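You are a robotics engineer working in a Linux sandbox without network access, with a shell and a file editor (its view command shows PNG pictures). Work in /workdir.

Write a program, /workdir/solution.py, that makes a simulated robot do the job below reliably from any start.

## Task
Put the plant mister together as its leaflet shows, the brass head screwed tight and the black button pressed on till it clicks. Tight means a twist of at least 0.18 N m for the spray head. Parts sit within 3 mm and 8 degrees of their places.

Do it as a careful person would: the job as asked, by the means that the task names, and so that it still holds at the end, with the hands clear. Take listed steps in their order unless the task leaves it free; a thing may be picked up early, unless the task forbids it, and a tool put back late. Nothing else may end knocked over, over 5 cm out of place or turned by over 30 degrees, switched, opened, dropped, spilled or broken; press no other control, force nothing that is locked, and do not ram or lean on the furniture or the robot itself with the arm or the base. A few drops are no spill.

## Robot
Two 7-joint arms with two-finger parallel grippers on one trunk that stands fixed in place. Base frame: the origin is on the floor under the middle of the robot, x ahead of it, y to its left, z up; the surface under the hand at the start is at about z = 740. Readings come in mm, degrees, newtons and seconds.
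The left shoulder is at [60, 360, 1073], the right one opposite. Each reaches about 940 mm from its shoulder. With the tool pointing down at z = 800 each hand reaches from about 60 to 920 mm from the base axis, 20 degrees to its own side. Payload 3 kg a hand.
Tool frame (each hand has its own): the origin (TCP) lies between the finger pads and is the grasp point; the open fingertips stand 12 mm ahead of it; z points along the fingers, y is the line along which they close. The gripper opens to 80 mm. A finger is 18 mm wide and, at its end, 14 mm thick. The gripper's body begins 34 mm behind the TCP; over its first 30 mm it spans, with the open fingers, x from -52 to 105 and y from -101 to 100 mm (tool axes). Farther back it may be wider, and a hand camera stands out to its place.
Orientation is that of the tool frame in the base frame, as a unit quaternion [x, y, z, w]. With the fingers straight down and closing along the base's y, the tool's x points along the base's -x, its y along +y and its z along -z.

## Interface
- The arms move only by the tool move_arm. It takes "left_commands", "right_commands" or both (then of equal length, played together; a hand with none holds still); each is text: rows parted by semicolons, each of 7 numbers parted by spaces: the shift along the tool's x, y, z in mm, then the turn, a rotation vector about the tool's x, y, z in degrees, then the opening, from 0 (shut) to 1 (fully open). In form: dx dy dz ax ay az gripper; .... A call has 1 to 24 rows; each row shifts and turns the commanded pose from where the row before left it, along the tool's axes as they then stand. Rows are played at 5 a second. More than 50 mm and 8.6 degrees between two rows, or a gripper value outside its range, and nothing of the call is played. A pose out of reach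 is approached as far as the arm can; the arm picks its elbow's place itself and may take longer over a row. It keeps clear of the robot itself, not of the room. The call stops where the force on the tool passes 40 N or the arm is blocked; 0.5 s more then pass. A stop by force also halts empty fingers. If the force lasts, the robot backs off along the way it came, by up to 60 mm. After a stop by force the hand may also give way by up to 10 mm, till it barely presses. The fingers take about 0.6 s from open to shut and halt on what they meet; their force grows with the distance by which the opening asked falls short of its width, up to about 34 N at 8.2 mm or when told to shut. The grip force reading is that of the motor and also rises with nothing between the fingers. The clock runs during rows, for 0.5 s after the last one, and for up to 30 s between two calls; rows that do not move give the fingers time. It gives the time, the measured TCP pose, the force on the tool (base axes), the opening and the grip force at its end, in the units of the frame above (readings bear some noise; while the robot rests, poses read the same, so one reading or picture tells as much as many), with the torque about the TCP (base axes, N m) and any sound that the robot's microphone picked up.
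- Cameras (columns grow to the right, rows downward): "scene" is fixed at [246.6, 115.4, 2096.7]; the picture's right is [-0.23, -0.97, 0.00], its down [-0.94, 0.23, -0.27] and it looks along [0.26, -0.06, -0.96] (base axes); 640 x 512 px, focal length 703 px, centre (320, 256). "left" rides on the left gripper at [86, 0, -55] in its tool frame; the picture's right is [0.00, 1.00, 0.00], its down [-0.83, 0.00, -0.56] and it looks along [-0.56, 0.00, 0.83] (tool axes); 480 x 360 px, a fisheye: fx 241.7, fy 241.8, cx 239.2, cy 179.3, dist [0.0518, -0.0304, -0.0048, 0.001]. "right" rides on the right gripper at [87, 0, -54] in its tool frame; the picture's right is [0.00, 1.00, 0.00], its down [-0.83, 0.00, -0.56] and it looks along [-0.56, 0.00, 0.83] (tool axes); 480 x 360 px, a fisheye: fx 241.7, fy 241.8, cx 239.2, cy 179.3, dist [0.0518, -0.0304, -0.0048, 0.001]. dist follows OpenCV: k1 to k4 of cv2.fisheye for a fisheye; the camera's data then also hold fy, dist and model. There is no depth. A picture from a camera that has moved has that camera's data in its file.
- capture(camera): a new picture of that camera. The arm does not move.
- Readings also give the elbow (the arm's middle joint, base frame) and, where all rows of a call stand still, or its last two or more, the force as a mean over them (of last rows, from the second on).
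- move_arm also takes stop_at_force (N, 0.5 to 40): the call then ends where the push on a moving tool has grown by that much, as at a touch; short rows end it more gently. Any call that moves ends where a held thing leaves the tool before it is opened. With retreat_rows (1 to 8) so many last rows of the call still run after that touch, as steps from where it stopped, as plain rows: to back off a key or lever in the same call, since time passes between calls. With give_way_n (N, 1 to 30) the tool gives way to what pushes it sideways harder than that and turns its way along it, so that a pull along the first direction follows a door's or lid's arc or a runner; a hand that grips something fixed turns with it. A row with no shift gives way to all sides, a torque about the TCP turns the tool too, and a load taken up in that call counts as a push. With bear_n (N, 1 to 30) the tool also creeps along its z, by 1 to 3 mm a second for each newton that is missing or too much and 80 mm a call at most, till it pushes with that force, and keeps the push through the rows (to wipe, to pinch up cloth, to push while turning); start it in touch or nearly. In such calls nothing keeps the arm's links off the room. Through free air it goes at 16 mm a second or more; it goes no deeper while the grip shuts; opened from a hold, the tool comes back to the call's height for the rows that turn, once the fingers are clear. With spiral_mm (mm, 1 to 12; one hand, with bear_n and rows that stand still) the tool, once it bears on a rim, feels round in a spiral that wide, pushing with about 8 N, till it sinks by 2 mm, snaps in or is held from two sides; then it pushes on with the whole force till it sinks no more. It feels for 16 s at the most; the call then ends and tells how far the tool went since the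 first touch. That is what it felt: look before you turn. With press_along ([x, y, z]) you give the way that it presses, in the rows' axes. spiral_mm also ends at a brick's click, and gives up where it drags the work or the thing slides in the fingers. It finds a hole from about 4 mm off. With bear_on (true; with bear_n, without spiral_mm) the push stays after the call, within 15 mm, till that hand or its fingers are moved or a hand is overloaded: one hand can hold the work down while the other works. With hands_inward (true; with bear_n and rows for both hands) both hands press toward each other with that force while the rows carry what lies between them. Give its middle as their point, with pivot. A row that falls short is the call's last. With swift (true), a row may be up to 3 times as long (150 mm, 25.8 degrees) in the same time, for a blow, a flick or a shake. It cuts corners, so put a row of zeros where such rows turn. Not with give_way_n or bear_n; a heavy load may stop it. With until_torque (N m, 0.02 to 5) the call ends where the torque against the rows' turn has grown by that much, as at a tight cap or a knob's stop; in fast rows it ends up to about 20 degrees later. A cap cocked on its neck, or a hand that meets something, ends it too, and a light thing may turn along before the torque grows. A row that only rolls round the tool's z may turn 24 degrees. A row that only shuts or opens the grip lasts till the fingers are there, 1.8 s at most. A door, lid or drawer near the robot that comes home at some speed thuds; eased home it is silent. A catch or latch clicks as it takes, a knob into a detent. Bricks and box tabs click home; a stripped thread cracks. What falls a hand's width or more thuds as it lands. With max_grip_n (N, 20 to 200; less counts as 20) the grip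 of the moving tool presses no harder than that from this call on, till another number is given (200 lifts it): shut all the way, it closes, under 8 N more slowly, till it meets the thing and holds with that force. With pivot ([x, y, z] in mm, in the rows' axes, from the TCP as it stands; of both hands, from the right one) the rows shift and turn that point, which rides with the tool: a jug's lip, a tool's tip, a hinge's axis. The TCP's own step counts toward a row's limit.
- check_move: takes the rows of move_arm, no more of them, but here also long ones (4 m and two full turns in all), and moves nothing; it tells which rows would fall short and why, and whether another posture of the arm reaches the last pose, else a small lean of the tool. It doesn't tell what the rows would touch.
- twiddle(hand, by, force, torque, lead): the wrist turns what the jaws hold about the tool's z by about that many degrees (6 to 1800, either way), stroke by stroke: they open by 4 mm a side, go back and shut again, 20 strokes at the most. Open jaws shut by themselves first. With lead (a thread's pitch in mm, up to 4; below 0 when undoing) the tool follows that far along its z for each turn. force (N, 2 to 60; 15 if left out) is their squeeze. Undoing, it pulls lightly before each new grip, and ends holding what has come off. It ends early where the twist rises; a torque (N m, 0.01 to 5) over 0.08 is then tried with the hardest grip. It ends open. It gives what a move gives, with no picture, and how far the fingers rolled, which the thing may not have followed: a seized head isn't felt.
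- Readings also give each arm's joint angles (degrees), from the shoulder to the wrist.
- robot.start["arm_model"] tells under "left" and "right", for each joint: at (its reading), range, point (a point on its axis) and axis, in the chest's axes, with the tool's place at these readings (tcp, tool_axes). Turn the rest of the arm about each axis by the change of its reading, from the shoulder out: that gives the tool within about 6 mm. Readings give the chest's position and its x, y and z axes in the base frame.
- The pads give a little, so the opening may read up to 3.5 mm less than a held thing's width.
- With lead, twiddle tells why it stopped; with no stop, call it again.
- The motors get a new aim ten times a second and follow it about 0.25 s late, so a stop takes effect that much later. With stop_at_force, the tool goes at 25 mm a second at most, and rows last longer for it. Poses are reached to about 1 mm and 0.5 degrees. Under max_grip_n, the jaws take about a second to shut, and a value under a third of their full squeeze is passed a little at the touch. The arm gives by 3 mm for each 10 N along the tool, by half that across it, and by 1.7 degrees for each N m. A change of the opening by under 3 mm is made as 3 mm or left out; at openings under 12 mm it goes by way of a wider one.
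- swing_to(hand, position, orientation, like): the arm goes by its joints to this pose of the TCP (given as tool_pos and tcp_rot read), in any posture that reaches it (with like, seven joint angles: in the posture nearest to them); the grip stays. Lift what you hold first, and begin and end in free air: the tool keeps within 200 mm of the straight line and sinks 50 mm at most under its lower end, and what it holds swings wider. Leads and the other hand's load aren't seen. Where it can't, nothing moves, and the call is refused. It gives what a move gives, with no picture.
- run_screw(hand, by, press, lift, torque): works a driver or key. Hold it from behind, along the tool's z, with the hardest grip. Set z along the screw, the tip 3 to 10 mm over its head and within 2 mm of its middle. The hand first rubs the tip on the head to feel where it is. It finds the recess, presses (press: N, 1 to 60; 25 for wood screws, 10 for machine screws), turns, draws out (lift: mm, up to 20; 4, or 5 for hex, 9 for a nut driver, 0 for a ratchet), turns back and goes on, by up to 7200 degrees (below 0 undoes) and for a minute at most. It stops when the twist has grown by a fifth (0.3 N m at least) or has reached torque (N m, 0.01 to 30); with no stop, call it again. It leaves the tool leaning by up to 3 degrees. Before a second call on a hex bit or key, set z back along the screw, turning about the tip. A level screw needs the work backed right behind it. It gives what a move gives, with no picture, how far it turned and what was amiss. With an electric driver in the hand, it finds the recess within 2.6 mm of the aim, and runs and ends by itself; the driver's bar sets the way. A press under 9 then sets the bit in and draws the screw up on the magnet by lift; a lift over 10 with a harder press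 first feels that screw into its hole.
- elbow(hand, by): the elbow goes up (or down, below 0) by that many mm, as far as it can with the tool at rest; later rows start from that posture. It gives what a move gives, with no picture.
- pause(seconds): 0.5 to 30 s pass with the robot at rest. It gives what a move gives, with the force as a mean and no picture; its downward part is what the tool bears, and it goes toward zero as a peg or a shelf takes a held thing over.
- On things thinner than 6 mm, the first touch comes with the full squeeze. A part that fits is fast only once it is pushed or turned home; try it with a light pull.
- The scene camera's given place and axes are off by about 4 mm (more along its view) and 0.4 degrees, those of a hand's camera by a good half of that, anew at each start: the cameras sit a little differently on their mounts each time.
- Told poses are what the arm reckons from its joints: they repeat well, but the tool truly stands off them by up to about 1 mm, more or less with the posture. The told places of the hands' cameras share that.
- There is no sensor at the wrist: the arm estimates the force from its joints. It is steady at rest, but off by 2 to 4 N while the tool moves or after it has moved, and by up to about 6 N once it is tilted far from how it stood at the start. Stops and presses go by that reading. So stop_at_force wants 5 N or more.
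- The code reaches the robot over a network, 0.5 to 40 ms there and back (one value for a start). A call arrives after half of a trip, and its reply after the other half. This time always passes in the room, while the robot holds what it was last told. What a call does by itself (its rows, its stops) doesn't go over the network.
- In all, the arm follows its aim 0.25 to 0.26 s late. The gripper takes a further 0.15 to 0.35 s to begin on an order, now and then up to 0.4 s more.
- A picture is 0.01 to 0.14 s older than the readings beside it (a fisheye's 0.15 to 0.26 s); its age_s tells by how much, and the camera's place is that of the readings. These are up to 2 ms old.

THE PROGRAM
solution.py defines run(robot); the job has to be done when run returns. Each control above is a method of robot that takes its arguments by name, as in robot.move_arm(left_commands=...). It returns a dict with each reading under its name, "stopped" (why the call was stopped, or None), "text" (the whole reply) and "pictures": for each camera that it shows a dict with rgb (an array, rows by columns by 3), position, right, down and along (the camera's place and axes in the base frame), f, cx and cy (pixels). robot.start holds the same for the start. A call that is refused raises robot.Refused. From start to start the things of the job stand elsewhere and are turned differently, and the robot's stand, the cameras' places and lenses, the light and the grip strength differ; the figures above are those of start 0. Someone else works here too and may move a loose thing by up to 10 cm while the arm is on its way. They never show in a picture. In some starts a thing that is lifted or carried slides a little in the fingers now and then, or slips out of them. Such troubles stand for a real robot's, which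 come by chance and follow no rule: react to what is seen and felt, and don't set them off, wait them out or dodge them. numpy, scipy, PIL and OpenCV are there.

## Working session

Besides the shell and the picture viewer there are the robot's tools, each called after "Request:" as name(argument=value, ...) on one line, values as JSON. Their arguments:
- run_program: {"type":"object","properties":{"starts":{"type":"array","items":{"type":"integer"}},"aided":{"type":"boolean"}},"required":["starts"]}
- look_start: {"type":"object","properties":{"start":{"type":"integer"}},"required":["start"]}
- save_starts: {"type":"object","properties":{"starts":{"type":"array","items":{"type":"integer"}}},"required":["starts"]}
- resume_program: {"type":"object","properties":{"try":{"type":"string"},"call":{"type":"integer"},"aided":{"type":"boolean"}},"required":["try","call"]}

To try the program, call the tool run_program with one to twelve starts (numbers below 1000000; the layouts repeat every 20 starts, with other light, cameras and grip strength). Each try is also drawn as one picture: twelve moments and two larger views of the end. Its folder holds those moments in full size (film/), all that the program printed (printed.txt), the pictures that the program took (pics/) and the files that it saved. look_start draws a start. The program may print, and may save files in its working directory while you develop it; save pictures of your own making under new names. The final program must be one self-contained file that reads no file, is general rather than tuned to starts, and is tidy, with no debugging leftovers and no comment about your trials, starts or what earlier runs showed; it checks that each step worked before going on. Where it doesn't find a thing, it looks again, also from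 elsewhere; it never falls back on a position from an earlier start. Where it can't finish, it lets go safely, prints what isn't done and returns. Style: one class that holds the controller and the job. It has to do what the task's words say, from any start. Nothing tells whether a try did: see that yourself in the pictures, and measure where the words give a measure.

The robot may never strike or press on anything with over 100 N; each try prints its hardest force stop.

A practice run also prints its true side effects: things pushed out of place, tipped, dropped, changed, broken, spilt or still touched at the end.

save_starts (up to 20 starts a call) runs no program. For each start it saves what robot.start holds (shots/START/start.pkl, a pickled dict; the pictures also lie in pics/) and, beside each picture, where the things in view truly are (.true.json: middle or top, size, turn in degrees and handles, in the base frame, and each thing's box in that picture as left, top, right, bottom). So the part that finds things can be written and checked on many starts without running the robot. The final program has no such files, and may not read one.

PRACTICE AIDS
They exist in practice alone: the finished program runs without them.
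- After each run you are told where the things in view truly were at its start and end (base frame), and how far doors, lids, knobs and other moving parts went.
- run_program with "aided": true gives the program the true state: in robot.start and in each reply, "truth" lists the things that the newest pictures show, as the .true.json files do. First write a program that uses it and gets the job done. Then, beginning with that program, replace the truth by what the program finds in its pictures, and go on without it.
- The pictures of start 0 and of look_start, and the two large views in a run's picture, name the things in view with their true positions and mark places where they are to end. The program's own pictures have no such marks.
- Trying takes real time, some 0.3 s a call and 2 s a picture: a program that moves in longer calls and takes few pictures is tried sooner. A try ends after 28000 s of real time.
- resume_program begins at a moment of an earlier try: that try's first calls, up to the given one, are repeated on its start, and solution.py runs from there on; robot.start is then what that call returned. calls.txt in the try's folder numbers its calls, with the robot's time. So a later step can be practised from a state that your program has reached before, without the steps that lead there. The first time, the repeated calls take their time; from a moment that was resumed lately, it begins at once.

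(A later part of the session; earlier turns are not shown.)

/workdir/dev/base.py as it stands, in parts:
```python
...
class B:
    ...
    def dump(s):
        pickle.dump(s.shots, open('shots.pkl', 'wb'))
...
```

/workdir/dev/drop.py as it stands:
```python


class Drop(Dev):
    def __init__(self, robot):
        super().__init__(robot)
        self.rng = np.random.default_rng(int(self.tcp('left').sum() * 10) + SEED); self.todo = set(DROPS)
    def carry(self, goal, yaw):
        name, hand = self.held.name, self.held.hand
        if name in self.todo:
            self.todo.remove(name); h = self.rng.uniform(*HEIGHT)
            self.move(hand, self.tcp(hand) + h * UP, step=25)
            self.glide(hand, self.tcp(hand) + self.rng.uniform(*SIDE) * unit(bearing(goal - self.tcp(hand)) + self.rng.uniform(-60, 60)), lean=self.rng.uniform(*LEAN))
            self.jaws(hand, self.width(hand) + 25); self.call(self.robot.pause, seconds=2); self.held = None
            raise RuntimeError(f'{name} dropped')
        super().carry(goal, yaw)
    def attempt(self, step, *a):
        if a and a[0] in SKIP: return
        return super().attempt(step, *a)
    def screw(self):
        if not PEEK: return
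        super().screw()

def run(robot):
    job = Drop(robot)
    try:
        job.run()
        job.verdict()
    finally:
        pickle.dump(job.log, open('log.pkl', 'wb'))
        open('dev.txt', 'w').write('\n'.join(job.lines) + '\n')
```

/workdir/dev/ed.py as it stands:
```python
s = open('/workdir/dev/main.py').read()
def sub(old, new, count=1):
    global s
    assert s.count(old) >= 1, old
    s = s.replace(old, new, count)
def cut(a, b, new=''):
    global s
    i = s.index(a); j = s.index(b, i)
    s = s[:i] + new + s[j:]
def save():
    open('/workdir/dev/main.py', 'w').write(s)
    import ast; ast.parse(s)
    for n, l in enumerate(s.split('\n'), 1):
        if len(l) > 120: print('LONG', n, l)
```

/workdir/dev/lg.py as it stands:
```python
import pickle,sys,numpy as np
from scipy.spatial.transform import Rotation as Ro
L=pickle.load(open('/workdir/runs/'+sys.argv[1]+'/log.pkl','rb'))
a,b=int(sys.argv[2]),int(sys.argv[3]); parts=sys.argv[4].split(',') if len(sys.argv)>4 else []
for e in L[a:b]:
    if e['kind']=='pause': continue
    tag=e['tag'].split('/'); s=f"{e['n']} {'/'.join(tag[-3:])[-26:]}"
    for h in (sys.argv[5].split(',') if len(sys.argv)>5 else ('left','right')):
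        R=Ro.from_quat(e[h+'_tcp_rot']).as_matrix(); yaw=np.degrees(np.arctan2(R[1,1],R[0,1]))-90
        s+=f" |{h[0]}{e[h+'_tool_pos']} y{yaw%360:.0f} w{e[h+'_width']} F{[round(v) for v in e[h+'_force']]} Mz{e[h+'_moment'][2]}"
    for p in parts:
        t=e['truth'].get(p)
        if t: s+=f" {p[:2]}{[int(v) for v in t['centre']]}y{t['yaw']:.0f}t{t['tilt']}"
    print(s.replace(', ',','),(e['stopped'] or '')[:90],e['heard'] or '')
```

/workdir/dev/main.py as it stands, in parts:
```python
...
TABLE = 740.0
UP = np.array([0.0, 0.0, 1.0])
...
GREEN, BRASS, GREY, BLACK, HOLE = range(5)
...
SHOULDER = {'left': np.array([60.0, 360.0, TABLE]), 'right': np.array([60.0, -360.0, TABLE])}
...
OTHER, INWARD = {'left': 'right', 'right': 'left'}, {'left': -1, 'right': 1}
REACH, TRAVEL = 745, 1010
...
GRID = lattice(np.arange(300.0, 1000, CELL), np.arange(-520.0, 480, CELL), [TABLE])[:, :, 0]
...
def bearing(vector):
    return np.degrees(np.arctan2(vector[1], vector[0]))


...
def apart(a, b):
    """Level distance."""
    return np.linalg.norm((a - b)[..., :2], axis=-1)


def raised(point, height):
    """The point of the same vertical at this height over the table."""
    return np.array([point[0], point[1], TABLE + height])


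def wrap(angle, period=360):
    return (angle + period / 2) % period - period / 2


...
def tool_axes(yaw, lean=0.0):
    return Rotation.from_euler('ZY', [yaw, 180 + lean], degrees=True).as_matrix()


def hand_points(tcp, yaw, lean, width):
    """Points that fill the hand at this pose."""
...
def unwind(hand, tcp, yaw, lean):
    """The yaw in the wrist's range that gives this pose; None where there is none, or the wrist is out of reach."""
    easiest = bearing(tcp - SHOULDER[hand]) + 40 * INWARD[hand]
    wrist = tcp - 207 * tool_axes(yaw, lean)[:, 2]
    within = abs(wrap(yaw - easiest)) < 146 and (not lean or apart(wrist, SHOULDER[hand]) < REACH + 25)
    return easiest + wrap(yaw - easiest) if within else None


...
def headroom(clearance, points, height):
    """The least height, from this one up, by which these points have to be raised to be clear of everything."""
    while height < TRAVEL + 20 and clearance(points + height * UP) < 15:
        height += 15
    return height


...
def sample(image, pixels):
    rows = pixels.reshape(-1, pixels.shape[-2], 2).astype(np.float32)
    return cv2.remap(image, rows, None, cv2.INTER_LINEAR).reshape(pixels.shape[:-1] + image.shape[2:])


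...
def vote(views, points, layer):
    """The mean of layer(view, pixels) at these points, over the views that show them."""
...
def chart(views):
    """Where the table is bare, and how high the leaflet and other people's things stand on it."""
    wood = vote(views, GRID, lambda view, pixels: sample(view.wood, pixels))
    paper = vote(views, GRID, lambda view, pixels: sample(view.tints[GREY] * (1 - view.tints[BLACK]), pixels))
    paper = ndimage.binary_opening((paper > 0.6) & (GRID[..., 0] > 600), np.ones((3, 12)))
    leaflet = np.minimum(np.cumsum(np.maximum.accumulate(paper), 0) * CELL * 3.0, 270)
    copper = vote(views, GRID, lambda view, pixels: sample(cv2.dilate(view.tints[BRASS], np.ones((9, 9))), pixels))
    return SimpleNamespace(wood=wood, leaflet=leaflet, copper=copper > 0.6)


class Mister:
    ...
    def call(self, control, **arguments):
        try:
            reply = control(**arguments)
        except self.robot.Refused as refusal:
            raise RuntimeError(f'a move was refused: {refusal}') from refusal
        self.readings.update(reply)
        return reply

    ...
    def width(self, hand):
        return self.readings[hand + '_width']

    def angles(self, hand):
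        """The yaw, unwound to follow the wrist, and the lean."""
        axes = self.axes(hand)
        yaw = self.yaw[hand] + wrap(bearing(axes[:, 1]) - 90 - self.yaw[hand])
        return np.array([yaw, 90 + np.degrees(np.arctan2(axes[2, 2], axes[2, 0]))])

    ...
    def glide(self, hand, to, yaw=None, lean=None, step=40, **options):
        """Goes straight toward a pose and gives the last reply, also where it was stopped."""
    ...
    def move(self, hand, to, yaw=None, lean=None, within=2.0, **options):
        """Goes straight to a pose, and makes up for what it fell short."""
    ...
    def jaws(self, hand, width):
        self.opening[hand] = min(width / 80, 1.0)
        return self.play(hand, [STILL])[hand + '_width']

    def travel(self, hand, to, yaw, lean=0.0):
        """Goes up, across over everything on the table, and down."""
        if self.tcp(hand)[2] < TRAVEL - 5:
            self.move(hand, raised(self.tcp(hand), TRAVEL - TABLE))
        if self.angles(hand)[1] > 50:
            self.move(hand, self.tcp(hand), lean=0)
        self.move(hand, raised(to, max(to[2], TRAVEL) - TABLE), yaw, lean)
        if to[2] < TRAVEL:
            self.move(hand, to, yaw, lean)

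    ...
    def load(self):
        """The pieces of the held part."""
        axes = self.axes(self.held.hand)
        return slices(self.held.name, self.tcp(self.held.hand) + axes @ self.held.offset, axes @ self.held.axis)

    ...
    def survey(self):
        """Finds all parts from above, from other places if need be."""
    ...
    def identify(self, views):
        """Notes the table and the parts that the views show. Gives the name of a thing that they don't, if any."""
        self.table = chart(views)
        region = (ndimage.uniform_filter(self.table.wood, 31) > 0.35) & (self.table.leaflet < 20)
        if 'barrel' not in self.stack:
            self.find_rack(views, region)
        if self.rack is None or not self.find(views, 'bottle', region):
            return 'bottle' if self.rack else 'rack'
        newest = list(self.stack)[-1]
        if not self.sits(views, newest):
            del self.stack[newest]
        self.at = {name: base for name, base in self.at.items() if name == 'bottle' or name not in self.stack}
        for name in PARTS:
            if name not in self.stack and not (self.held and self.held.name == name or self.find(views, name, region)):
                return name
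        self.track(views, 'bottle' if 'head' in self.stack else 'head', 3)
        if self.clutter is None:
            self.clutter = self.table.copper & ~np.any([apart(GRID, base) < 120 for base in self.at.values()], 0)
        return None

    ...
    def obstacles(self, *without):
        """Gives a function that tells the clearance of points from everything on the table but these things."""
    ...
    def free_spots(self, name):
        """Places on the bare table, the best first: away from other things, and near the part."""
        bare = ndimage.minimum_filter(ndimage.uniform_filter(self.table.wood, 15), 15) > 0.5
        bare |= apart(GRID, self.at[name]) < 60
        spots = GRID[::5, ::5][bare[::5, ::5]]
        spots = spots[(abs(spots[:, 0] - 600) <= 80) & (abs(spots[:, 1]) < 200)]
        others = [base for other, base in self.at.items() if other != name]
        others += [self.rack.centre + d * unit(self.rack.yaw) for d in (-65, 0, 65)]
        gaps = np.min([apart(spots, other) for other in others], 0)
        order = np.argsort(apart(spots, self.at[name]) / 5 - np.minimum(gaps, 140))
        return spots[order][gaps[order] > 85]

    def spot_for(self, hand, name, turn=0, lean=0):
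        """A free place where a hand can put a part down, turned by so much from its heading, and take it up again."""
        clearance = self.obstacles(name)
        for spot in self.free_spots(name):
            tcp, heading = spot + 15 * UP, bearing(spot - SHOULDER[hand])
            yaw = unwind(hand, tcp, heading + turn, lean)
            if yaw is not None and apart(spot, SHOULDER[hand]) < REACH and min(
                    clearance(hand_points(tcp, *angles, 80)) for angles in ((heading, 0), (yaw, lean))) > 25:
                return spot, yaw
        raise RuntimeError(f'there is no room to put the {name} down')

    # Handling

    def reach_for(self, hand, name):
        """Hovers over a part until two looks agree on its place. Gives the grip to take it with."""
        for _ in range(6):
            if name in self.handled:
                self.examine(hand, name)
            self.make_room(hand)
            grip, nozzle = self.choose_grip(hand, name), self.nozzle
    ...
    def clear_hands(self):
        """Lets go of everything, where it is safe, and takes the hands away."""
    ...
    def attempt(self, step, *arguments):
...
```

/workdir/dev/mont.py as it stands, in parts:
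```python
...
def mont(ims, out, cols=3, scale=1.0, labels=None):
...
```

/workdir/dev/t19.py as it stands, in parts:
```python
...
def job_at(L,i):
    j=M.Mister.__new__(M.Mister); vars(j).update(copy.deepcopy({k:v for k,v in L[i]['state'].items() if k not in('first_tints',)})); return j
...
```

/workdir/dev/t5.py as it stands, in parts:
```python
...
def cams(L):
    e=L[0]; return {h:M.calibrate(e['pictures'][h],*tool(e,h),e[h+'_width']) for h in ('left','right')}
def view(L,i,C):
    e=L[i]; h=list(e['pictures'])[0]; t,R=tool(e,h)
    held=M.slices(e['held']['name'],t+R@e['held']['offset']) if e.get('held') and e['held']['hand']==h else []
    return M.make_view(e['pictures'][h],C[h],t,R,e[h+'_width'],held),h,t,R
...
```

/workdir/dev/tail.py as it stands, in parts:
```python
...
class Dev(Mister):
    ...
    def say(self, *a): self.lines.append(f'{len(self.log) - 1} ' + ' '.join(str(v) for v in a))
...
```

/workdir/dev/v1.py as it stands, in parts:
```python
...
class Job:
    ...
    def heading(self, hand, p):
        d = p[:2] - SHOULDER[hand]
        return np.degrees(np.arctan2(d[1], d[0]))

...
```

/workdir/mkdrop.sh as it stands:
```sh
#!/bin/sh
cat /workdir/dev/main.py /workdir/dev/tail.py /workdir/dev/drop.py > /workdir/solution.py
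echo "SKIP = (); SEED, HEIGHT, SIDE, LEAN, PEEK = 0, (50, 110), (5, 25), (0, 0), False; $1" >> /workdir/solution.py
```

Request:
run_program(starts=[49,51,52,54,56,57], aided=true)

```text
start 49: the program ran to its end; ended at 742 s after 471 calls; force stops 0; side effects: none; picture: runs/034_start49/film.png
truly, at the start (base frame, mm): mister bottle middle [654.0, -205.0, 797.0], turned -36.0 degrees; pump barrel middle [507.0, 82.0, 807.0], turned -114.0 degrees; pump spring middle [486.0, 37.0, 788.0], turned -114.0 degrees; pump plunger middle [466.0, -9.0, 793.0], turned -114.0 degrees; spray head middle [594.0, -298.0, 756.0], turned -28.0 degrees; thumb button middle [614.0, 7.0, 748.0], turned -119.0 degrees; corner post middle [487.0, -460.0, 819.0], turned 0.0 degrees; corner post middle [487.0, -510.0, 819.0], turned -90.0 degrees; corner post middle [487.0, -560.0, 819.0], turned -90.0 degrees; clear pane middle [637.0, -469.0, 803.0], turned 0.0 degrees; clear pane middle [637.0, -513.0, 803.0], turned 0.0 degrees; corner post middle [487.0, -610.0, 819.0], turned 180.0 degrees; clear pane middle [637.0, -557.0, 803.0], turned 0.0 degrees; post holder middle [487.0, -535.0, 753.0], turned -90.0 degrees; clear pane middle [637.0, -601.0, 803.0], turned 0.0 degrees; pane holder middle [637.0, -535.0, 753.0], turned -90.0 degrees
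truly, at the end (base frame, mm): mister bottle middle [579.0, -141.0, 797.0], turned -34.0 degrees; pump barrel middle [579.0, -142.0, 811.0], turned -123.0 degrees; pump plunger middle [578.0, -142.0, 881.0], turned -117.0 degrees; spray head middle [605.0, -376.0, 756.0], turned 73.0 degrees; thumb button middle [614.0, 7.0, 748.0], turned -119.0 degrees; corner post middle [487.0, -460.0, 819.0], turned 0.0 degrees; corner post middle [487.0, -510.0, 819.0], turned -90.0 degrees; corner post middle [487.0, -560.0, 819.0], turned -90.0 degrees; corner post middle [487.0, -610.0, 819.0], turned 180.0 degrees; post holder middle [487.0, -535.0, 753.0], turned -90.0 degrees; clear pane middle [636.0, -475.0, 803.0], turned 1.0 degrees; clear pane middle [637.0, -515.0, 803.0], turned 1.0 degrees; clear pane middle [637.0, -559.0, 803.0], turned 1.0 degrees; clear pane middle [638.0, -604.0, 803.0], turned 1.0 degrees; pane holder middle [637.0, -537.0, 753.0], turned -89.0 degrees
Trying again: head dropped.
Trying again: there is no room to put the head down.
Trying again: there is no room to put the head down.
Trying again: there is no room to put the head down.
Trying again: there is no room to put the head down.
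Trying again: there is no room to put the head down.
Trying again: there is no room to put the head down.
Stopped: there is no room to put the head down. Not done: the head put on, the head screwed tight, the button clicked on.

start 51: the program ran to its end; ended at 252 s after 176 calls; force stops 0; side effects: none; picture: runs/034_start51/film.png
truly, at the start (base frame, mm): mister bottle middle [547.0, -19.0, 797.0], turned 141.0 degrees; pump barrel middle [577.0, 205.0, 807.0], turned -69.0 degrees; pump spring middle [594.0, 158.0, 788.0], turned -69.0 degrees; pump plunger middle [612.0, 112.0, 793.0], turned -69.0 degrees; spray head middle [633.0, -123.0, 756.0], turned -65.0 degrees; thumb button middle [683.0, -38.0, 748.0], turned 54.0 degrees; pump parts holder middle [594.0, 158.0, 761.0], turned -69.0 degrees; corner post middle [487.0, -410.0, 819.0], turned 0.0 degrees; clear pane middle [637.0, -419.0, 803.0], turned 0.0 degrees; corner post middle [487.0, -460.0, 819.0], turned -90.0 degrees; clear pane middle [637.0, -463.0, 803.0], turned 0.0 degrees; corner post middle [487.0, -510.0, 819.0], turned -90.0 degrees; clear pane middle [637.0, -507.0, 803.0], turned 0.0 degrees
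truly, at the end (base frame, mm): mister bottle middle [547.0, -19.0, 797.0], turned 141.0 degrees; pump barrel middle [547.0, -19.0, 811.0], turned -77.0 degrees; pump plunger middle [547.0, -19.0, 881.0], turned -76.0 degrees; spray head middle [553.0, -10.0, 868.0], turned -125.0 degrees; thumb button middle [573.0, -88.0, 748.0], turned 54.0 degrees; mister leaflet middle [896.0, -9.0, 873.0], turned -105.0 degrees; pump parts holder middle [594.0, 158.0, 761.0], turned -69.0 degrees; clear pane middle [637.0, -419.0, 803.0], turned 0.0 degrees; corner post middle [487.0, -410.0, 819.0], turned 0.0 degrees; clear pane middle [637.0, -463.0, 803.0], turned 0.0 degrees
Trying again: the right hand was stopped: stopped in row 4 (right hand): the held thing left the tool; the commanded pose is now the measured one.
Trying again: button dropped.
Stopped: the right hand fell 81 mm short. Not done: the button clicked on.
The hands are not clear: the right hand fell 52 mm short.

start 52: the program ran to its end; ended at 431 s after 272 calls; force stops 0; side effects: none; picture: runs/034_start52/film.png
truly, at the start (base frame, mm): mister bottle middle [563.0, 17.0, 797.0], turned 175.0 degrees; pump barrel middle [757.0, 163.0, 807.0], turned -90.0 degrees; pump spring middle [755.0, 113.0, 788.0], turned -90.0 degrees; pump plunger middle [755.0, 63.0, 793.0], turned -90.0 degrees; spray head middle [607.0, -97.0, 756.0], turned 12.0 degrees; thumb button middle [617.0, -174.0, 748.0], turned 175.0 degrees; corner post middle [537.0, -410.0, 819.0], turned 0.0 degrees; pump parts holder middle [755.0, 113.0, 761.0], turned -90.0 degrees; clear pane middle [687.0, -419.0, 803.0], turned 0.0 degrees; corner post middle [537.0, -460.0, 819.0], turned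 -90.0 degrees; clear pane middle [687.0, -463.0, 803.0], turned 0.0 degrees; corner post middle [537.0, -510.0, 819.0], turned -90.0 degrees; clear pane middle [687.0, -507.0, 803.0], turned 0.0 degrees; pane holder middle [687.0, -485.0, 753.0], turned -90.0 degrees; post holder middle [537.0, -485.0, 753.0], turned -90.0 degrees; clear pane middle [687.0, -551.0, 803.0], turned 0.0 degrees
truly, at the end (base frame, mm): mister bottle middle [563.0, 17.0, 797.0], turned 175.0 degrees; pump plunger middle [564.0, 18.0, 881.0], turned -96.0 degrees; spray head middle [574.0, 21.0, 868.0], turned -163.0 degrees; thumb button middle [564.0, 18.0, 911.0], turned 177.0 degrees; corner post middle [537.0, -460.0, 819.0], turned -90.0 degrees; corner post middle [537.0, -510.0, 819.0], turned -90.0 degrees; corner post middle [537.0, -410.0, 819.0], turned 0.0 degrees; corner post middle [537.0, -560.0, 819.0], turned -180.0 degrees; post holder middle [537.0, -485.0, 753.0], turned -90.0 degrees; clear pane middle [687.0, -463.0, 803.0], turned 0.0 degrees; clear pane middle [687.0, -507.0, 803.0], turned 0.0 degrees; clear pane middle [687.0, -419.0, 803.0], turned 0.0 degrees; clear pane middle [687.0, -551.0, 803.0], turned 0.0 degrees; pane holder middle [687.0, -485.0, 753.0], turned -90.0 degrees
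Trying again: head dropped.
Trying again: button dropped.
The mister is put together.

start 54: the program ran to its end; ended at 295 s after 166 calls; force stops 0; side effects: mister head on the floor; picture: runs/034_start54/film.png
truly, at the start (base frame, mm): mister bottle middle [537.0, -46.0, 797.0], turned 9.0 degrees; pump barrel middle [724.0, 162.0, 807.0], turned -78.0 degrees; pump spring middle [732.0, 113.0, 788.0], turned -78.0 degrees; pump plunger middle [742.0, 65.0, 793.0], turned -78.0 degrees; spray head middle [595.0, -219.0, 756.0], turned 157.0 degrees; thumb button middle [630.0, -56.0, 748.0], turned 60.0 degrees; corner post middle [587.0, -410.0, 819.0], turned 0.0 degrees; corner post middle [587.0, -460.0, 819.0], turned -90.0 degrees; corner post middle [587.0, -510.0, 819.0], turned -90.0 degrees; pump parts holder middle [732.0, 113.0, 761.0], turned -78.0 degrees; clear pane middle [737.0, -419.0, 803.0], turned 0.0 degrees; post holder middle [587.0, -485.0, 753.0], turned -90.0 degrees; corner post middle [587.0, -560.0, 819.0], turned 180.0 degrees; clear pane middle [737.0, -463.0, 803.0], turned 0.0 degrees; clear pane middle [737.0, -507.0, 803.0], turned 0.0 degrees; pane holder middle [737.0, -485.0, 753.0], turned -90.0 degrees
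truly, at the end (base frame, mm): mister bottle middle [537.0, -46.0, 797.0], turned 9.0 degrees; pump barrel middle [536.0, -45.0, 811.0], turned -88.0 degrees; pump plunger middle [536.0, -45.0, 881.0], turned -87.0 degrees; thumb button middle [630.0, -56.0, 748.0], turned 60.0 degrees; corner post middle [587.0, -460.0, 819.0], turned -90.0 degrees; corner post middle [587.0, -510.0, 819.0], turned -90.0 degrees; corner post middle [587.0, -410.0, 819.0], turned 0.0 degrees; corner post middle [587.0, -560.0, 819.0], turned 180.0 degrees; post holder middle [587.0, -485.0, 753.0], turned -90.0 degrees; clear pane middle [737.0, -463.0, 803.0], turned 0.0 degrees; clear pane middle [737.0, -507.0, 803.0], turned 0.0 degrees; clear pane middle [737.0, -419.0, 803.0], turned 0.0 degrees; clear pane middle [737.0, -551.0, 803.0], turned 0.0 degrees
Trying again: head dropped.
Stopped: the head is nowhere to be seen. Not done: the head put on, the head screwed tight, the button clicked on.

start 56: the program ran to its end; ended at 707 s after 458 calls; force stops 0; side effects: none; picture: runs/034_start56/film.png
truly, at the start (base frame, mm): mister bottle middle [641.0, -79.0, 797.0], turned 94.0 degrees; pump barrel middle [608.0, 119.0, 807.0], turned -71.0 degrees; pump spring middle [622.0, 72.0, 788.0], turned -71.0 degrees; pump plunger middle [638.0, 25.0, 793.0], turned -71.0 degrees; spray head middle [562.0, -169.0, 756.0], turned -2.0 degrees; thumb button middle [668.0, -194.0, 748.0], turned -159.0 degrees; corner post middle [537.0, -460.0, 819.0], turned 0.0 degrees; corner post middle [537.0, -510.0, 819.0], turned -90.0 degrees; clear pane middle [687.0, -469.0, 803.0], turned 0.0 degrees; corner post middle [537.0, -560.0, 819.0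], turned -90.0 degrees; pump parts holder middle [622.0, 72.0, 761.0], turned -71.0 degrees; clear pane middle [687.0, -513.0, 803.0], turned 0.0 degrees; post holder middle [537.0, -535.0, 753.0], turned -90.0 degrees; clear pane middle [687.0, -557.0, 803.0], turned 0.0 degrees; corner post middle [537.0, -610.0, 819.0], turned -180.0 degrees; pane holder middle [687.0, -535.0, 753.0], turned -90.0 degrees
truly, at the end (base frame, mm): mister bottle middle [519.0, -40.0, 797.0], turned 97.0 degrees; pump barrel middle [519.0, -40.0, 811.0], turned -80.0 degrees; pump plunger middle [519.0, -40.0, 881.0], turned -78.0 degrees; spray head middle [666.0, -203.0, 754.0], turned 86.0 degrees; thumb button middle [705.0, -202.0, 748.0], turned -179.0 degrees; corner post middle [537.0, -460.0, 819.0], turned 0.0 degrees; corner post middle [537.0, -510.0, 819.0], turned -90.0 degrees; corner post middle [537.0, -560.0, 819.0], turned -90.0 degrees; corner post middle [537.0, -610.0, 819.0], turned -180.0 degrees; post holder middle [537.0, -535.0, 753.0], turned -90.0 degrees; clear pane middle [687.0, -469.0, 803.0], turned 0.0 degrees; clear pane middle [687.0, -513.0, 803.0], turned 0.0 degrees; clear pane middle [687.0, -557.0, 803.0], turned 0.0 degrees; clear pane middle [687.0, -601.0, 803.0], turned 0.0 degrees; pane holder middle [687.0, -535.0, 753.0], turned -90.0 degrees
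Trying again: head dropped.
Trying again: there is no room to put the head down.
Trying again: there is no room to put the head down.
Trying again: there is no room to put the head down.
Trying again: there is no room to put the head down.
Trying again: there is no room to put the head down.
Trying again: there is no room to put the head down.
Stopped: there is no room to put the head down. Not done: the head put on, the head screwed tight, the button clicked on.

start 57: the program ran to its end; ended at 156 s after 109 calls; force stops 0; side effects: none; picture: runs/034_start57/film.png
truly, at the start (base frame, mm): mister bottle middle [630.0, 21.0, 797.0], turned 145.0 degrees; pump barrel middle [666.0, 222.0, 807.0], turned -90.0 degrees; pump spring middle [665.0, 173.0, 788.0], turned -90.0 degrees; pump plunger middle [665.0, 123.0, 793.0], turned -90.0 degrees; spray head middle [591.0, -155.0, 756.0], turned 54.0 degrees; thumb button middle [555.0, -4.0, 748.0], turned 27.0 degrees; corner post middle [487.0, -410.0, 819.0], turned 0.0 degrees; clear pane middle [637.0, -419.0, 803.0], turned 0.0 degrees; corner post middle [487.0, -460.0, 819.0], turned -90.0 degrees; clear pane middle [637.0, -463.0, 803.0], turned 0.0 degrees; corner post middle [487.0, -510.0, 819.0], turned -90.0 degrees; clear pane middle [637.0, -507.0, 803.0], turned 0.0 degrees; post holder middle [487.0, -485.0, 753.0], turned -90.0 degrees; pump parts holder middle [665.0, 173.0, 761.0], turned -90.0 degrees; pane holder middle [637.0, -485.0, 753.0], turned -90.0 degrees; corner post middle [487.0, -560.0, 819.0], turned -180.0 degrees
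truly, at the end (base frame, mm): mister bottle middle [630.0, 21.0, 797.0], turned 145.0 degrees; pump barrel middle [630.0, 20.0, 811.0], turned -100.0 degrees; pump plunger middle [629.0, 20.0, 881.0], turned -124.0 degrees; spray head middle [672.0, -64.0, 754.0], turned -137.0 degrees; thumb button middle [555.0, -4.0, 748.0], turned 27.0 degrees; mister leaflet middle [876.0, -19.0, 873.0], turned -87.0 degrees; corner post middle [487.0, -410.0, 819.0], turned 0.0 degrees; clear pane middle [637.0, -419.0, 803.0], turned 0.0 degrees; pump parts holder middle [665.0, 173.0, 761.0], turned -90.0 degrees; clear pane middle [637.0, -463.0, 803.0], turned 0.0 degrees; corner post middle [487.0, -460.0, 819.0], turned -90.0 degrees; clear pane middle [637.0, -507.0, 803.0], turned 0.0 degrees; pane holder middle [637.0, -485.0, 753.0], turned -90.0 degrees; corner post middle [487.0, -510.0, 819.0], turned -90.0 degrees; post holder middle [487.0, -485.0, 753.0], turned -90.0 degrees
Trying again: head dropped.
Stopped: the right hand fell 37 mm short. Not done: the head put on, the head screwed tight, the button clicked on.
The hands are not clear: the right hand fell 13 mm short.
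```

```bash
cd /workdir; for s in 49 52 56; do echo == $s; grep -E "^[0-9]+ (find|grip |pick \w+ (head|button)|lowered (head|button))" runs/034_start$s/dev.txt | cut -c1-150 | head -12; done; python3 dev/lg.py 034_start57 102 110 head right | cut -c1-150; python3 dev/lg.py 034_start49 138 172 head right | grep -v look| cut -c1-150
```

```text
== 49
138 pick right head w 36.3 inhand err [-0.6 -0.1 -0.1]
159 find head 4 True tilt 180 b 0 true 180 err [ 3.5 10.1  0.1] at [ 605. -377.  756.]
173 find head 3 True tilt 180 b 0 true 180 err [ 2.9 10.2  0.1] at [ 605. -377.  756.]
173 grip right head yaw 14 lean -30 upright None release 52 w 37 room 20
181 pick right head w 36.5 inhand err [-14.8  -0.2 -28.5]
205 find head 4 True tilt 180 b 0 true 180 err [ 3.2 10.6  0.1] at [ 605. -377.  756.]
220 find head 3 True tilt 180 b 0 true 180 err [ 2.9 10.7  0.1] at [ 605. -377.  756.]
220 grip right head yaw 14 lean -30 upright None release 52 w 37 room 20
228 pick right head w 36.5 inhand err [-14.9   0.2 -28.5]
251 find head 4 True tilt 180 b 0 true 180 err [ 3.7 10.9  0.1] at [ 605. -377.  756.]
265 find head 3 True tilt 180 b 0 true 180 err [ 3.3 10.8  0.1] at [ 605. -377.  756.]
265 grip right head yaw 14 lean -30 upright None release 52 w 37 room 20
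== 52
103 pick right head w 37.0 inhand err [ 0.1  0.1 -0.1]
126 find head 4 True tilt 107 b -172 true 107 err [-2.7  8.6  3.1] at [ 648. -129.  754.]
140 find head 3 True tilt 107 b -172 true 107 err [-1.9 10.2  3.1] at [ 648. -129.  754.]
140 grip right head yaw 8 lean -30 upright None release 52 w 37 room 18
150 pick right head w 37.4 inhand err [-32.7  -0.3 -24.7]
176 find head 3 True tilt 0 b 0 true 0 err [ 0.  -0.3  0.1] at [578. 170. 756.]
176 grip left head yaw -8 lean 0 upright 0 release None w 36 room 24
184 pick left head w 36.3 inhand err [-0.5  0.2 -0.1]
190 lowered head calls 2 stops 0
208 pick right button w 24.4 inhand err [-0.7 -0.6  0. ]
232 find button 4 True tilt 0 b 0 true 0 err [-0.5 -1.5 -0.5] at [ 504. -172.  748.] 0.71:-0.23 0.90:0.36 1.00:0.46 0.91:0.40
246 find button 3 True tilt 0 b 0 true 0 err [ 0.5 -0.5 -0.5] at [ 504. -172.  748.] 0.81:-0.08 0.81:-0.12 0.81:0.26
== 56
120 pick right head w 36.7 inhand err [ 0.3  0.1 -0.1]
141 find head 4 True tilt 107 b 172 true 107 err [0.1 9.9 3.1] at [ 667. -202.  754.]
155 find head 3 True tilt 107 b 173 true 107 err [ 0.6 10.1  3.1] at [ 667. -202.  754.]
155 grip right head yaw -7 lean -30 upright None release 52 w 37 room 12
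164 pick right head w 37.3 inhand err [-32.2  -0.5 -24.8]
189 find head 4 True tilt 107 b 175 true 107 err [-0.1  9.3  3.1] at [ 667. -203.  754.]
203 find head 3 True tilt 107 b 173 true 107 err [ 0.4 10.   3.1] at [ 667. -203.  754.]
203 grip right head yaw -7 lean -30 upright None release 52 w 37 room 13
211 pick right head w 37.3 inhand err [-31.9  -0.5 -25.1]
237 find head 4 True tilt 107 b 175 true 107 err [0.  9.9 3.1] at [ 667. -204.  754.]
251 find head 3 True tilt 107 b 173 true 107 err [ 0.4 10.1  3.1] at [ 667. -204.  754.]
251 grip right head yaw -7 lean -30 upright None release 52 w 37 room 14
102 aim/carry/jaws |r[599.1,-122.3,866.1] y18 w61.9 F[2,-1,1] Mz-0.09 he[665,-83,767]y-157t128  thud
104 clear_hands/jaws |r[599.0,-122.3,866.0] y18 w71.7 F[2,-1,2] Mz-0.09 he[672,-64,754]y-137t107  
105 travel/move/glide |r[596.9,-122.5,961.8] y18 w71.7 F[1,-1,3] Mz0.05 he[672,-64,754]y-137t107  
106 travel/move/glide |r[595.6,-123.7,973.3] y18 w71.7 F[1,-1,2] Mz0.04 he[672,-64,754]y-137t107  
107 clear_hands/jaws |r[595.7,-123.6,973.5] y18 w79.8 F[1,-1,2] Mz0.01 he[672,-64,754]y-137t107  
108 travel/move/glide |r[594.9,-124.2,986.0] y18 w79.8 F[1,-1,3] Mz0.02 he[672,-64,754]y-137t107  
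109 travel/move/glide |r[593.5,-124.5,997.2] y18 w79.8 F[2,0,1] Mz0.1 he[672,-64,754]y-137t107  
138 pick/pick/jaws |r[604.1,-303.2,760.3] y334 w36.3 F[0,1,2] Mz0.07 he[594,-298,756]y-27t0  
139 carry/move/glide |r[604.0,-303.5,839.5] y334 w36.3 F[1,-1,1] Mz0.06 he[594,-299,835]y-27t0  
140 aim/carry/glide |r[612.4,-295.0,840.8] y334 w36.3 F[1,-1,0] Mz0.05 he[602,-290,844]y-28t36  
141 aim/carry/jaws |r[612.4,-295.0,840.9] y334 w61.2 F[1,-1,0] Mz0.04 he[605,-380,758]y69t173  
143 clear_hands/jaws |r[612.4,-295.0,840.9] y334 w71.3 F[1,-1,0] Mz0.04 he[605,-377,756]y73t180  
144 travel/move/glide |r[611.8,-294.9,1009.5] y334 w71.3 F[1,-2,1] Mz-0.14 he[605,-377,756]y73t180  
145 travel/move/glide |r[381.2,-481.5,1050.3] y0 w71.3 F[1,0,0] Mz0.15 he[605,-377,756]y73t180  
146 clear_hands/jaws |r[381.2,-481.5,1050.4] y0 w71.3 F[1,-1,-2] Mz0.11 he[605,-377,756]y73t180  
147 travel/move/glide |r[381.2,-480.7,1050.7] y0 w71.3 F[2,0,2] Mz-0.03 he[605,-377,756]y73t180  
150 travel/move/glide |r[381.3,-480.7,1050.6] y0 w71.3 F[0,0,1] Mz0.05 he[605,-377,756]y73t180  
153 travel/move/glide |r[381.5,-480.9,1050.4] y0 w71.3 F[1,1,-1] Mz0.17 he[605,-377,756]y73t180  
154 travel/move/glide |r[609.9,-170.1,1038.9] y10 w71.3 F[-1,-4,2] Mz0.24 he[605,-377,756]y73t180  
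157 travel/move/glide |r[559.3,-19.7,1040.6] y350 w71.3 F[-1,0,0] Mz0.12 he[605,-377,756]y73t180  
160 travel/move/glide |r[608.9,-367.2,1010.2] y279 w80.1 F[0,0,1] Mz0.02 he[605,-377,756]y73t180  
161 travel/move/glide |r[608.8,-366.8,827.2] y279 w80.1 F[0,0,1] Mz0.12 he[605,-377,756]y73t180  
164 travel/move/glide |r[608.2,-366.4,1009.7] y279 w80.1 F[2,0,0] Mz0.09 he[605,-377,756]y73t180  
165 travel/move/glide |r[608.6,-366.8,1010.2] y360 w80.1 F[1,-1,0] Mz0.06 he[605,-377,756]y73t180  
166 travel/move/glide |r[608.6,-367.3,827.6] y359 w80.1 F[2,0,0] Mz0.17 he[605,-377,756]y73t180  
169 travel/move/glide |r[608.3,-368.0,1009.6] y359 w80.1 F[2,0,1] Mz0.12 he[605,-377,756]y73t180  
170 travel/move/glide |r[609.9,-366.3,1009.8] y79 w80.1 F[0,0,1] Mz0.21 he[605,-377,756]y73t180  
171 travel/move/glide |r[608.6,-366.5,826.8] y80 w80.1 F[0,0,0] Mz0.02 he[605,-377,756]y73t180  
```

View /workdir/runs/034_start49/film.png

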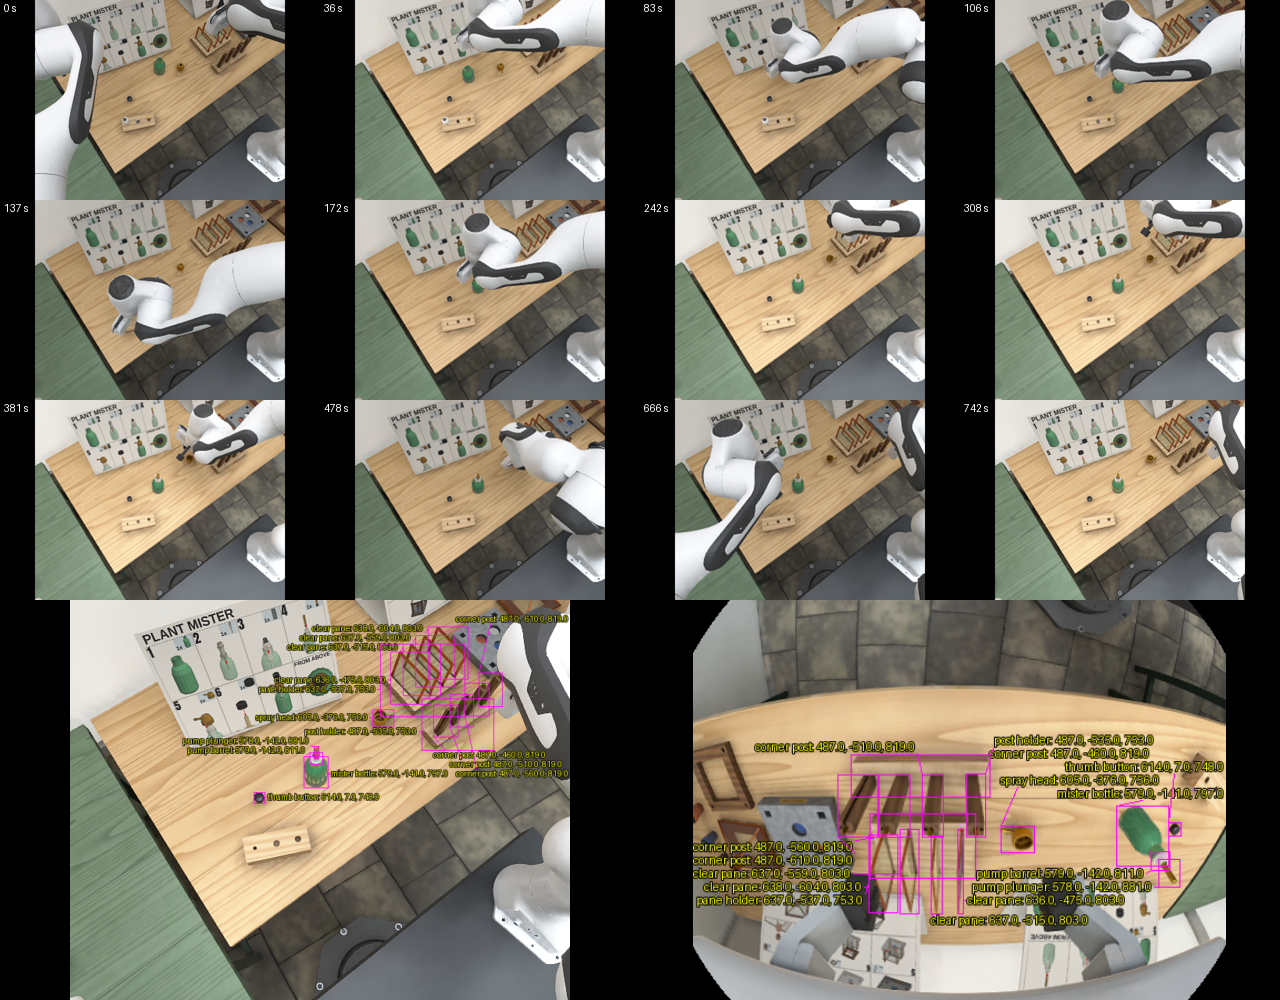

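```bash
cd /workdir/dev; cat > t24.py <<'E'
from t19 import *
ims=[]
for r in sys.argv[1:]:
    L=load('/workdir/runs/'+r); C=cams(L); caps=[k for k,e in enumerate(L) if e['kind']=='capture']
    V=[view(L,k,C)[0] for k in caps[:4]]; j=job_at(L,caps[3]+1); T=M.chart(V)
    rgb=np.stack([M.vote(V,M.GRID,lambda v,p:M.sample(v.rgb[...,c].copy(),p)) for c in range(3)],-1).astype(np.uint8)
    cl=T.copper&~np.any([M.apart(M.GRID,b)<120 for b in j.at.values()],0)
    m=np.stack([255*cl,200*T.wood,T.leaflet/270*255],-1).astype(np.uint8)
    ims+=[cv2.resize(x[::-1,::-1].copy(),None,fx=2,fy=2) for x in (rgb,m)]
mont(ims,'/tmp/a.png',cols=4)
E
python3 t24.py 034_start49 034_start56 033_start50 032_start39 032_start41 032_start45
```

```text
(no output)
```

View /tmp/a.png

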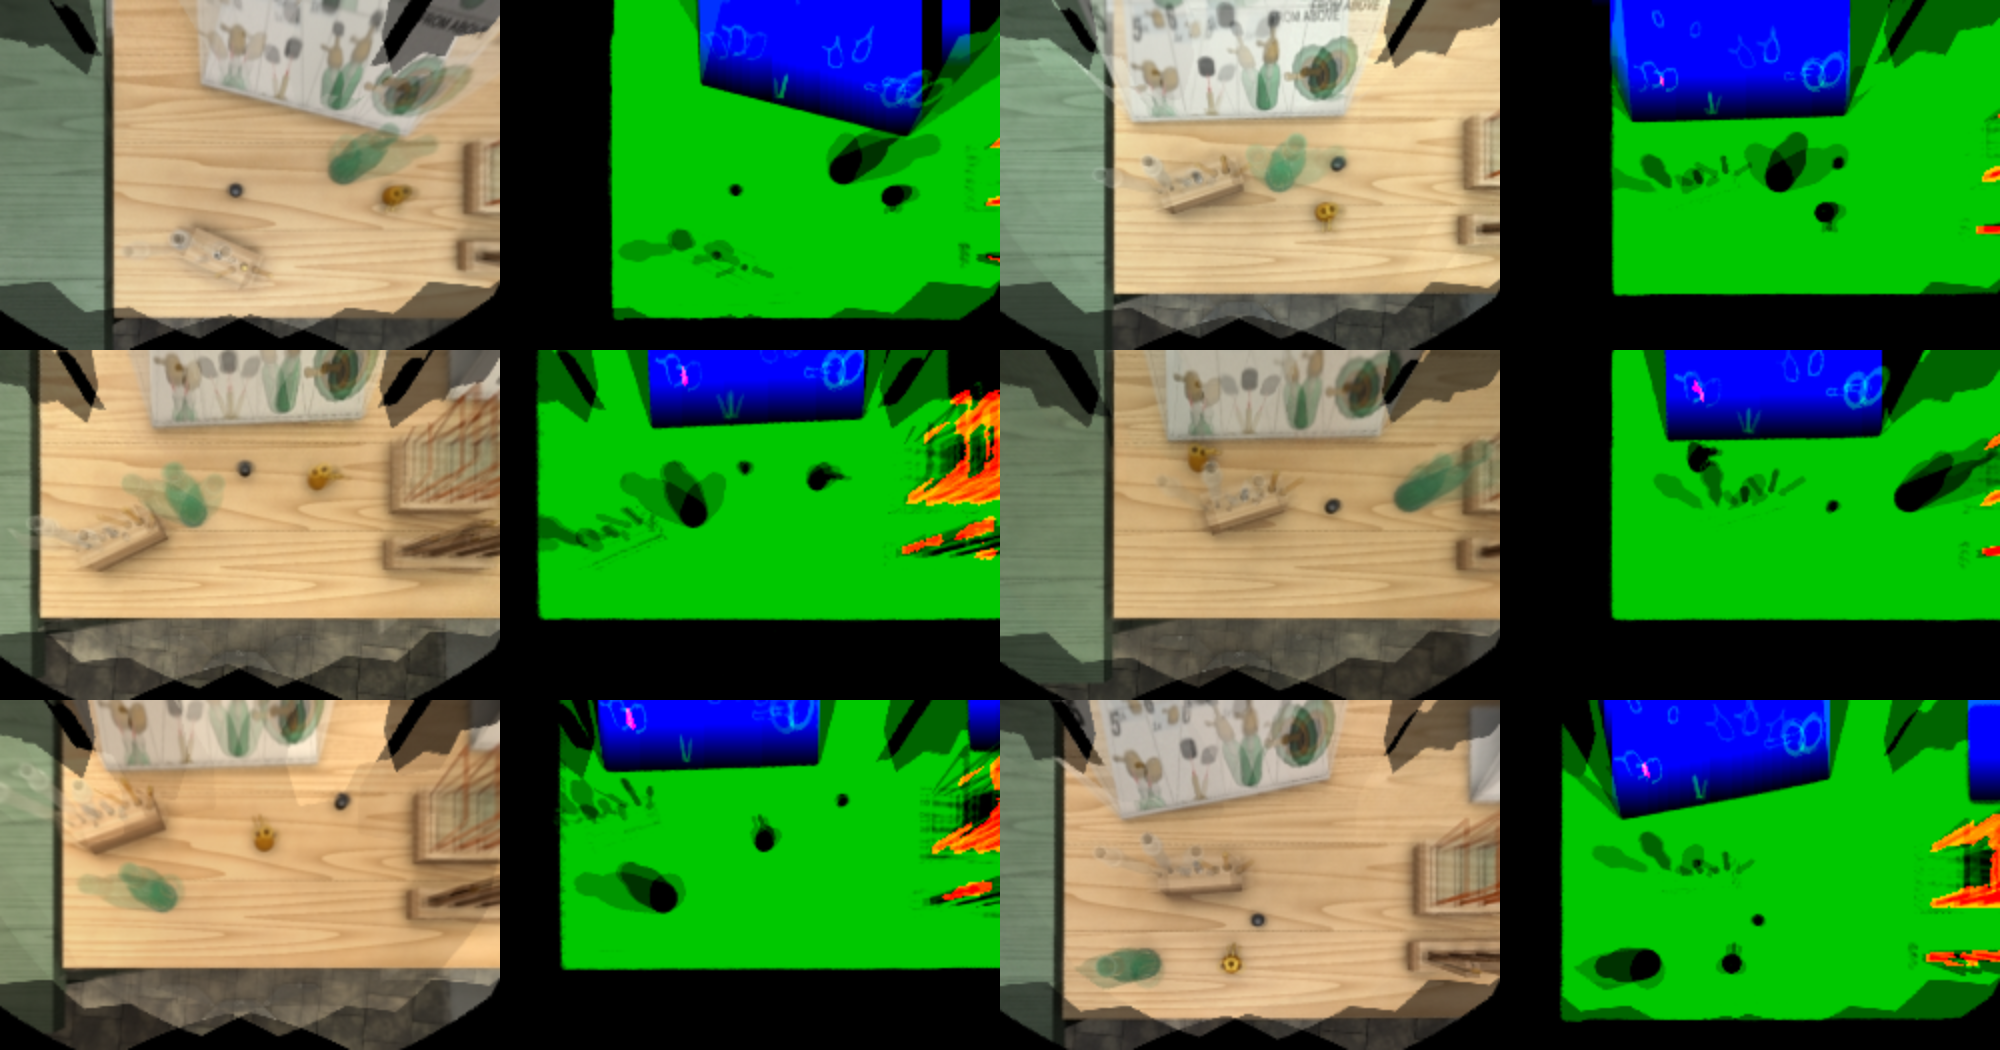

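```bash
cd /workdir/dev; python3 - <<'E'
from ed import *
sub('''    copper = vote(views, GRID, lambda view, pixels: sample(cv2.dilate(view.tints[BRASS], np.ones((9, 9))), pixels))
    return SimpleNamespace(wood=wood, leaflet=leaflet, copper=copper > 0.6)
''', '''    copper = vote(views, GRID + 30 * UP, lambda view, at: sample(cv2.dilate(view.tints[BRASS], np.ones((9, 9))), at))
    return SimpleNamespace(wood=wood, leaflet=leaflet, copper=(copper > 0.6) & (leaflet == 0))
''')
sub('''            self.clutter = self.table.copper & ~np.any([apart(GRID, base) < 120 for base in self.at.values()], 0)
''', '''            frames = self.table.copper & ~np.any([apart(GRID, base) < 100 for base in self.at.values()], 0)
            self.clutter = ndimage.binary_erosion(ndimage.binary_dilation(frames, np.ones((45, 7))), np.ones((39, 1)))
''')
sub('''    wrist = tcp - 207 * tool_axes(yaw, lean)[:, 2]
    within = abs(wrap(yaw - easiest)) < 146 and (not lean or apart(wrist, SHOULDER[hand]) < REACH + 25)
    return easiest + wrap(yaw - easiest) if within else None
''', '''    wrist = apart(tcp - 207 * tool_axes(yaw, lean)[:, 2], SHOULDER[hand])
    reached = not lean or wrist < min(REACH + 25, apart(tcp, SHOULDER[hand]) + 115)
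    return easiest + wrap(yaw - easiest) if reached and abs(wrap(yaw - easiest)) < 146 else None
''')
sub('''            self.move(hand, raised(self.tcp(hand), TRAVEL - TABLE))
        if self.angles(hand)[1] > 50:
            self.move(hand, self.tcp(hand), lean=0)
''', '''            self.move(hand, raised(self.tcp(hand), TRAVEL - TABLE), within=80)
        if self.angles(hand)[1] > 30:
            self.move(hand, raised(self.tcp(hand), TRAVEL - TABLE), lean=0, within=20)
''')
sub("spots = spots[(abs(spots[:, 0] - 600) <= 80) & (abs(spots[:, 1]) < 200)]", "spots = spots[(abs(spots[:, 0] - 600) <= 100) & (abs(spots[:, 1]) < 280)]")
cut("    def spot_for", "    # Handling", '''    def spot_for(self, hand, name, turn, lean):
        """A free place where a hand can put a part down, and its yaw there: about `turn` from the heading."""
        clearance = self.obstacles(name)
        for least, spot, slack in product((25, 12), self.free_spots(name), (0, -25, 25)):
            tcp = spot + 15 * UP
            yaw = unwind(hand, tcp, bearing(spot - SHOULDER[hand]) + turn + slack, lean)
            if yaw is not None and apart(spot, SHOULDER[hand]) < REACH:
                if clearance(hand_points(tcp, yaw, lean, 80)) > least:
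                    return spot, yaw
        raise RuntimeError(f'there is no room to put the {name} down')

''')
save()
E
cat > loop.py <<'E'


class Loop(Dev):
    def toss(self):
        hand, name = self.held.hand, self.held.name
        spots = self.free_spots(name); spots = spots[(apart(spots, SHOULDER[hand]) < 680) & (spots[:, 0] > 540)]
        spot = spots[self.rng.integers(min(len(spots), 40))]
        yaw = bearing(spot - SHOULDER[hand]) + 105 * INWARD[hand]; lean = self.rng.uniform(*LEAN)
        self.travel(hand, raised(spot, 270), yaw); self.glide(hand, self.tcp(hand), lean=lean)
        h = headroom(self.obstacles(name), hand_points(spot * [1, 1, 0], yaw, lean, 60), TABLE + self.rng.uniform(*HEIGHT))
        self.glide(hand, raised(spot, h - TABLE))
        self.jaws(hand, self.width(hand) + 25); self.call(self.robot.pause, seconds=2); self.held = None
        self.clear_hands(); self.survey()
        self.say('TOSSED', name, self.truth[name]['tilt'], self.truth[name]['centre'])
    def run(self):
        self.rng = np.random.default_rng(int(self.tcp('left').sum() * 10) + SEED)
        self.survey()
        for name in DROPS:
            try:
                self.attempt(self.take, name)
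                for _ in range(REPEAT):
                    self.toss()
                    n = len(self.log); self.attempt(self.take, name); print(name, 'retaken after', len(self.log) - n, 'calls, true tilt', self.truth[name]['tilt'], 'upright', self.held.grip.upright)
                    self.say('RETAKEN', name, self.truth[name]['tilt'])
            except RuntimeError as e:
                print('FAILED', name, e); self.clear_hands(); return
            self.clear_hands()

def run(robot):
    job = Loop(robot)
    try:
        job.run()
    finally:
        pickle.dump(job.log, open('log.pkl', 'wb'))
        open('dev.txt', 'w').write('\n'.join(job.lines) + '\n')
E
cd ..; sed 's/drop.py/loop.py/; s/SKIP = ()/REPEAT = 3/' mkdrop.sh > mkloop.sh; chmod +x mkloop.sh; ./mkloop.sh "DROPS=['button','head']; HEIGHT=(60,80); LEAN=(70,110); SEED=2"; cd dev; sed -i 's/cl=T.copper.*/j.clutter=None; j.identify(V); cl=j.clutter/' t24.py; python3 t24.py 034_start49 033_start50 032_start39 032_start45
```

```text
(no output)
```

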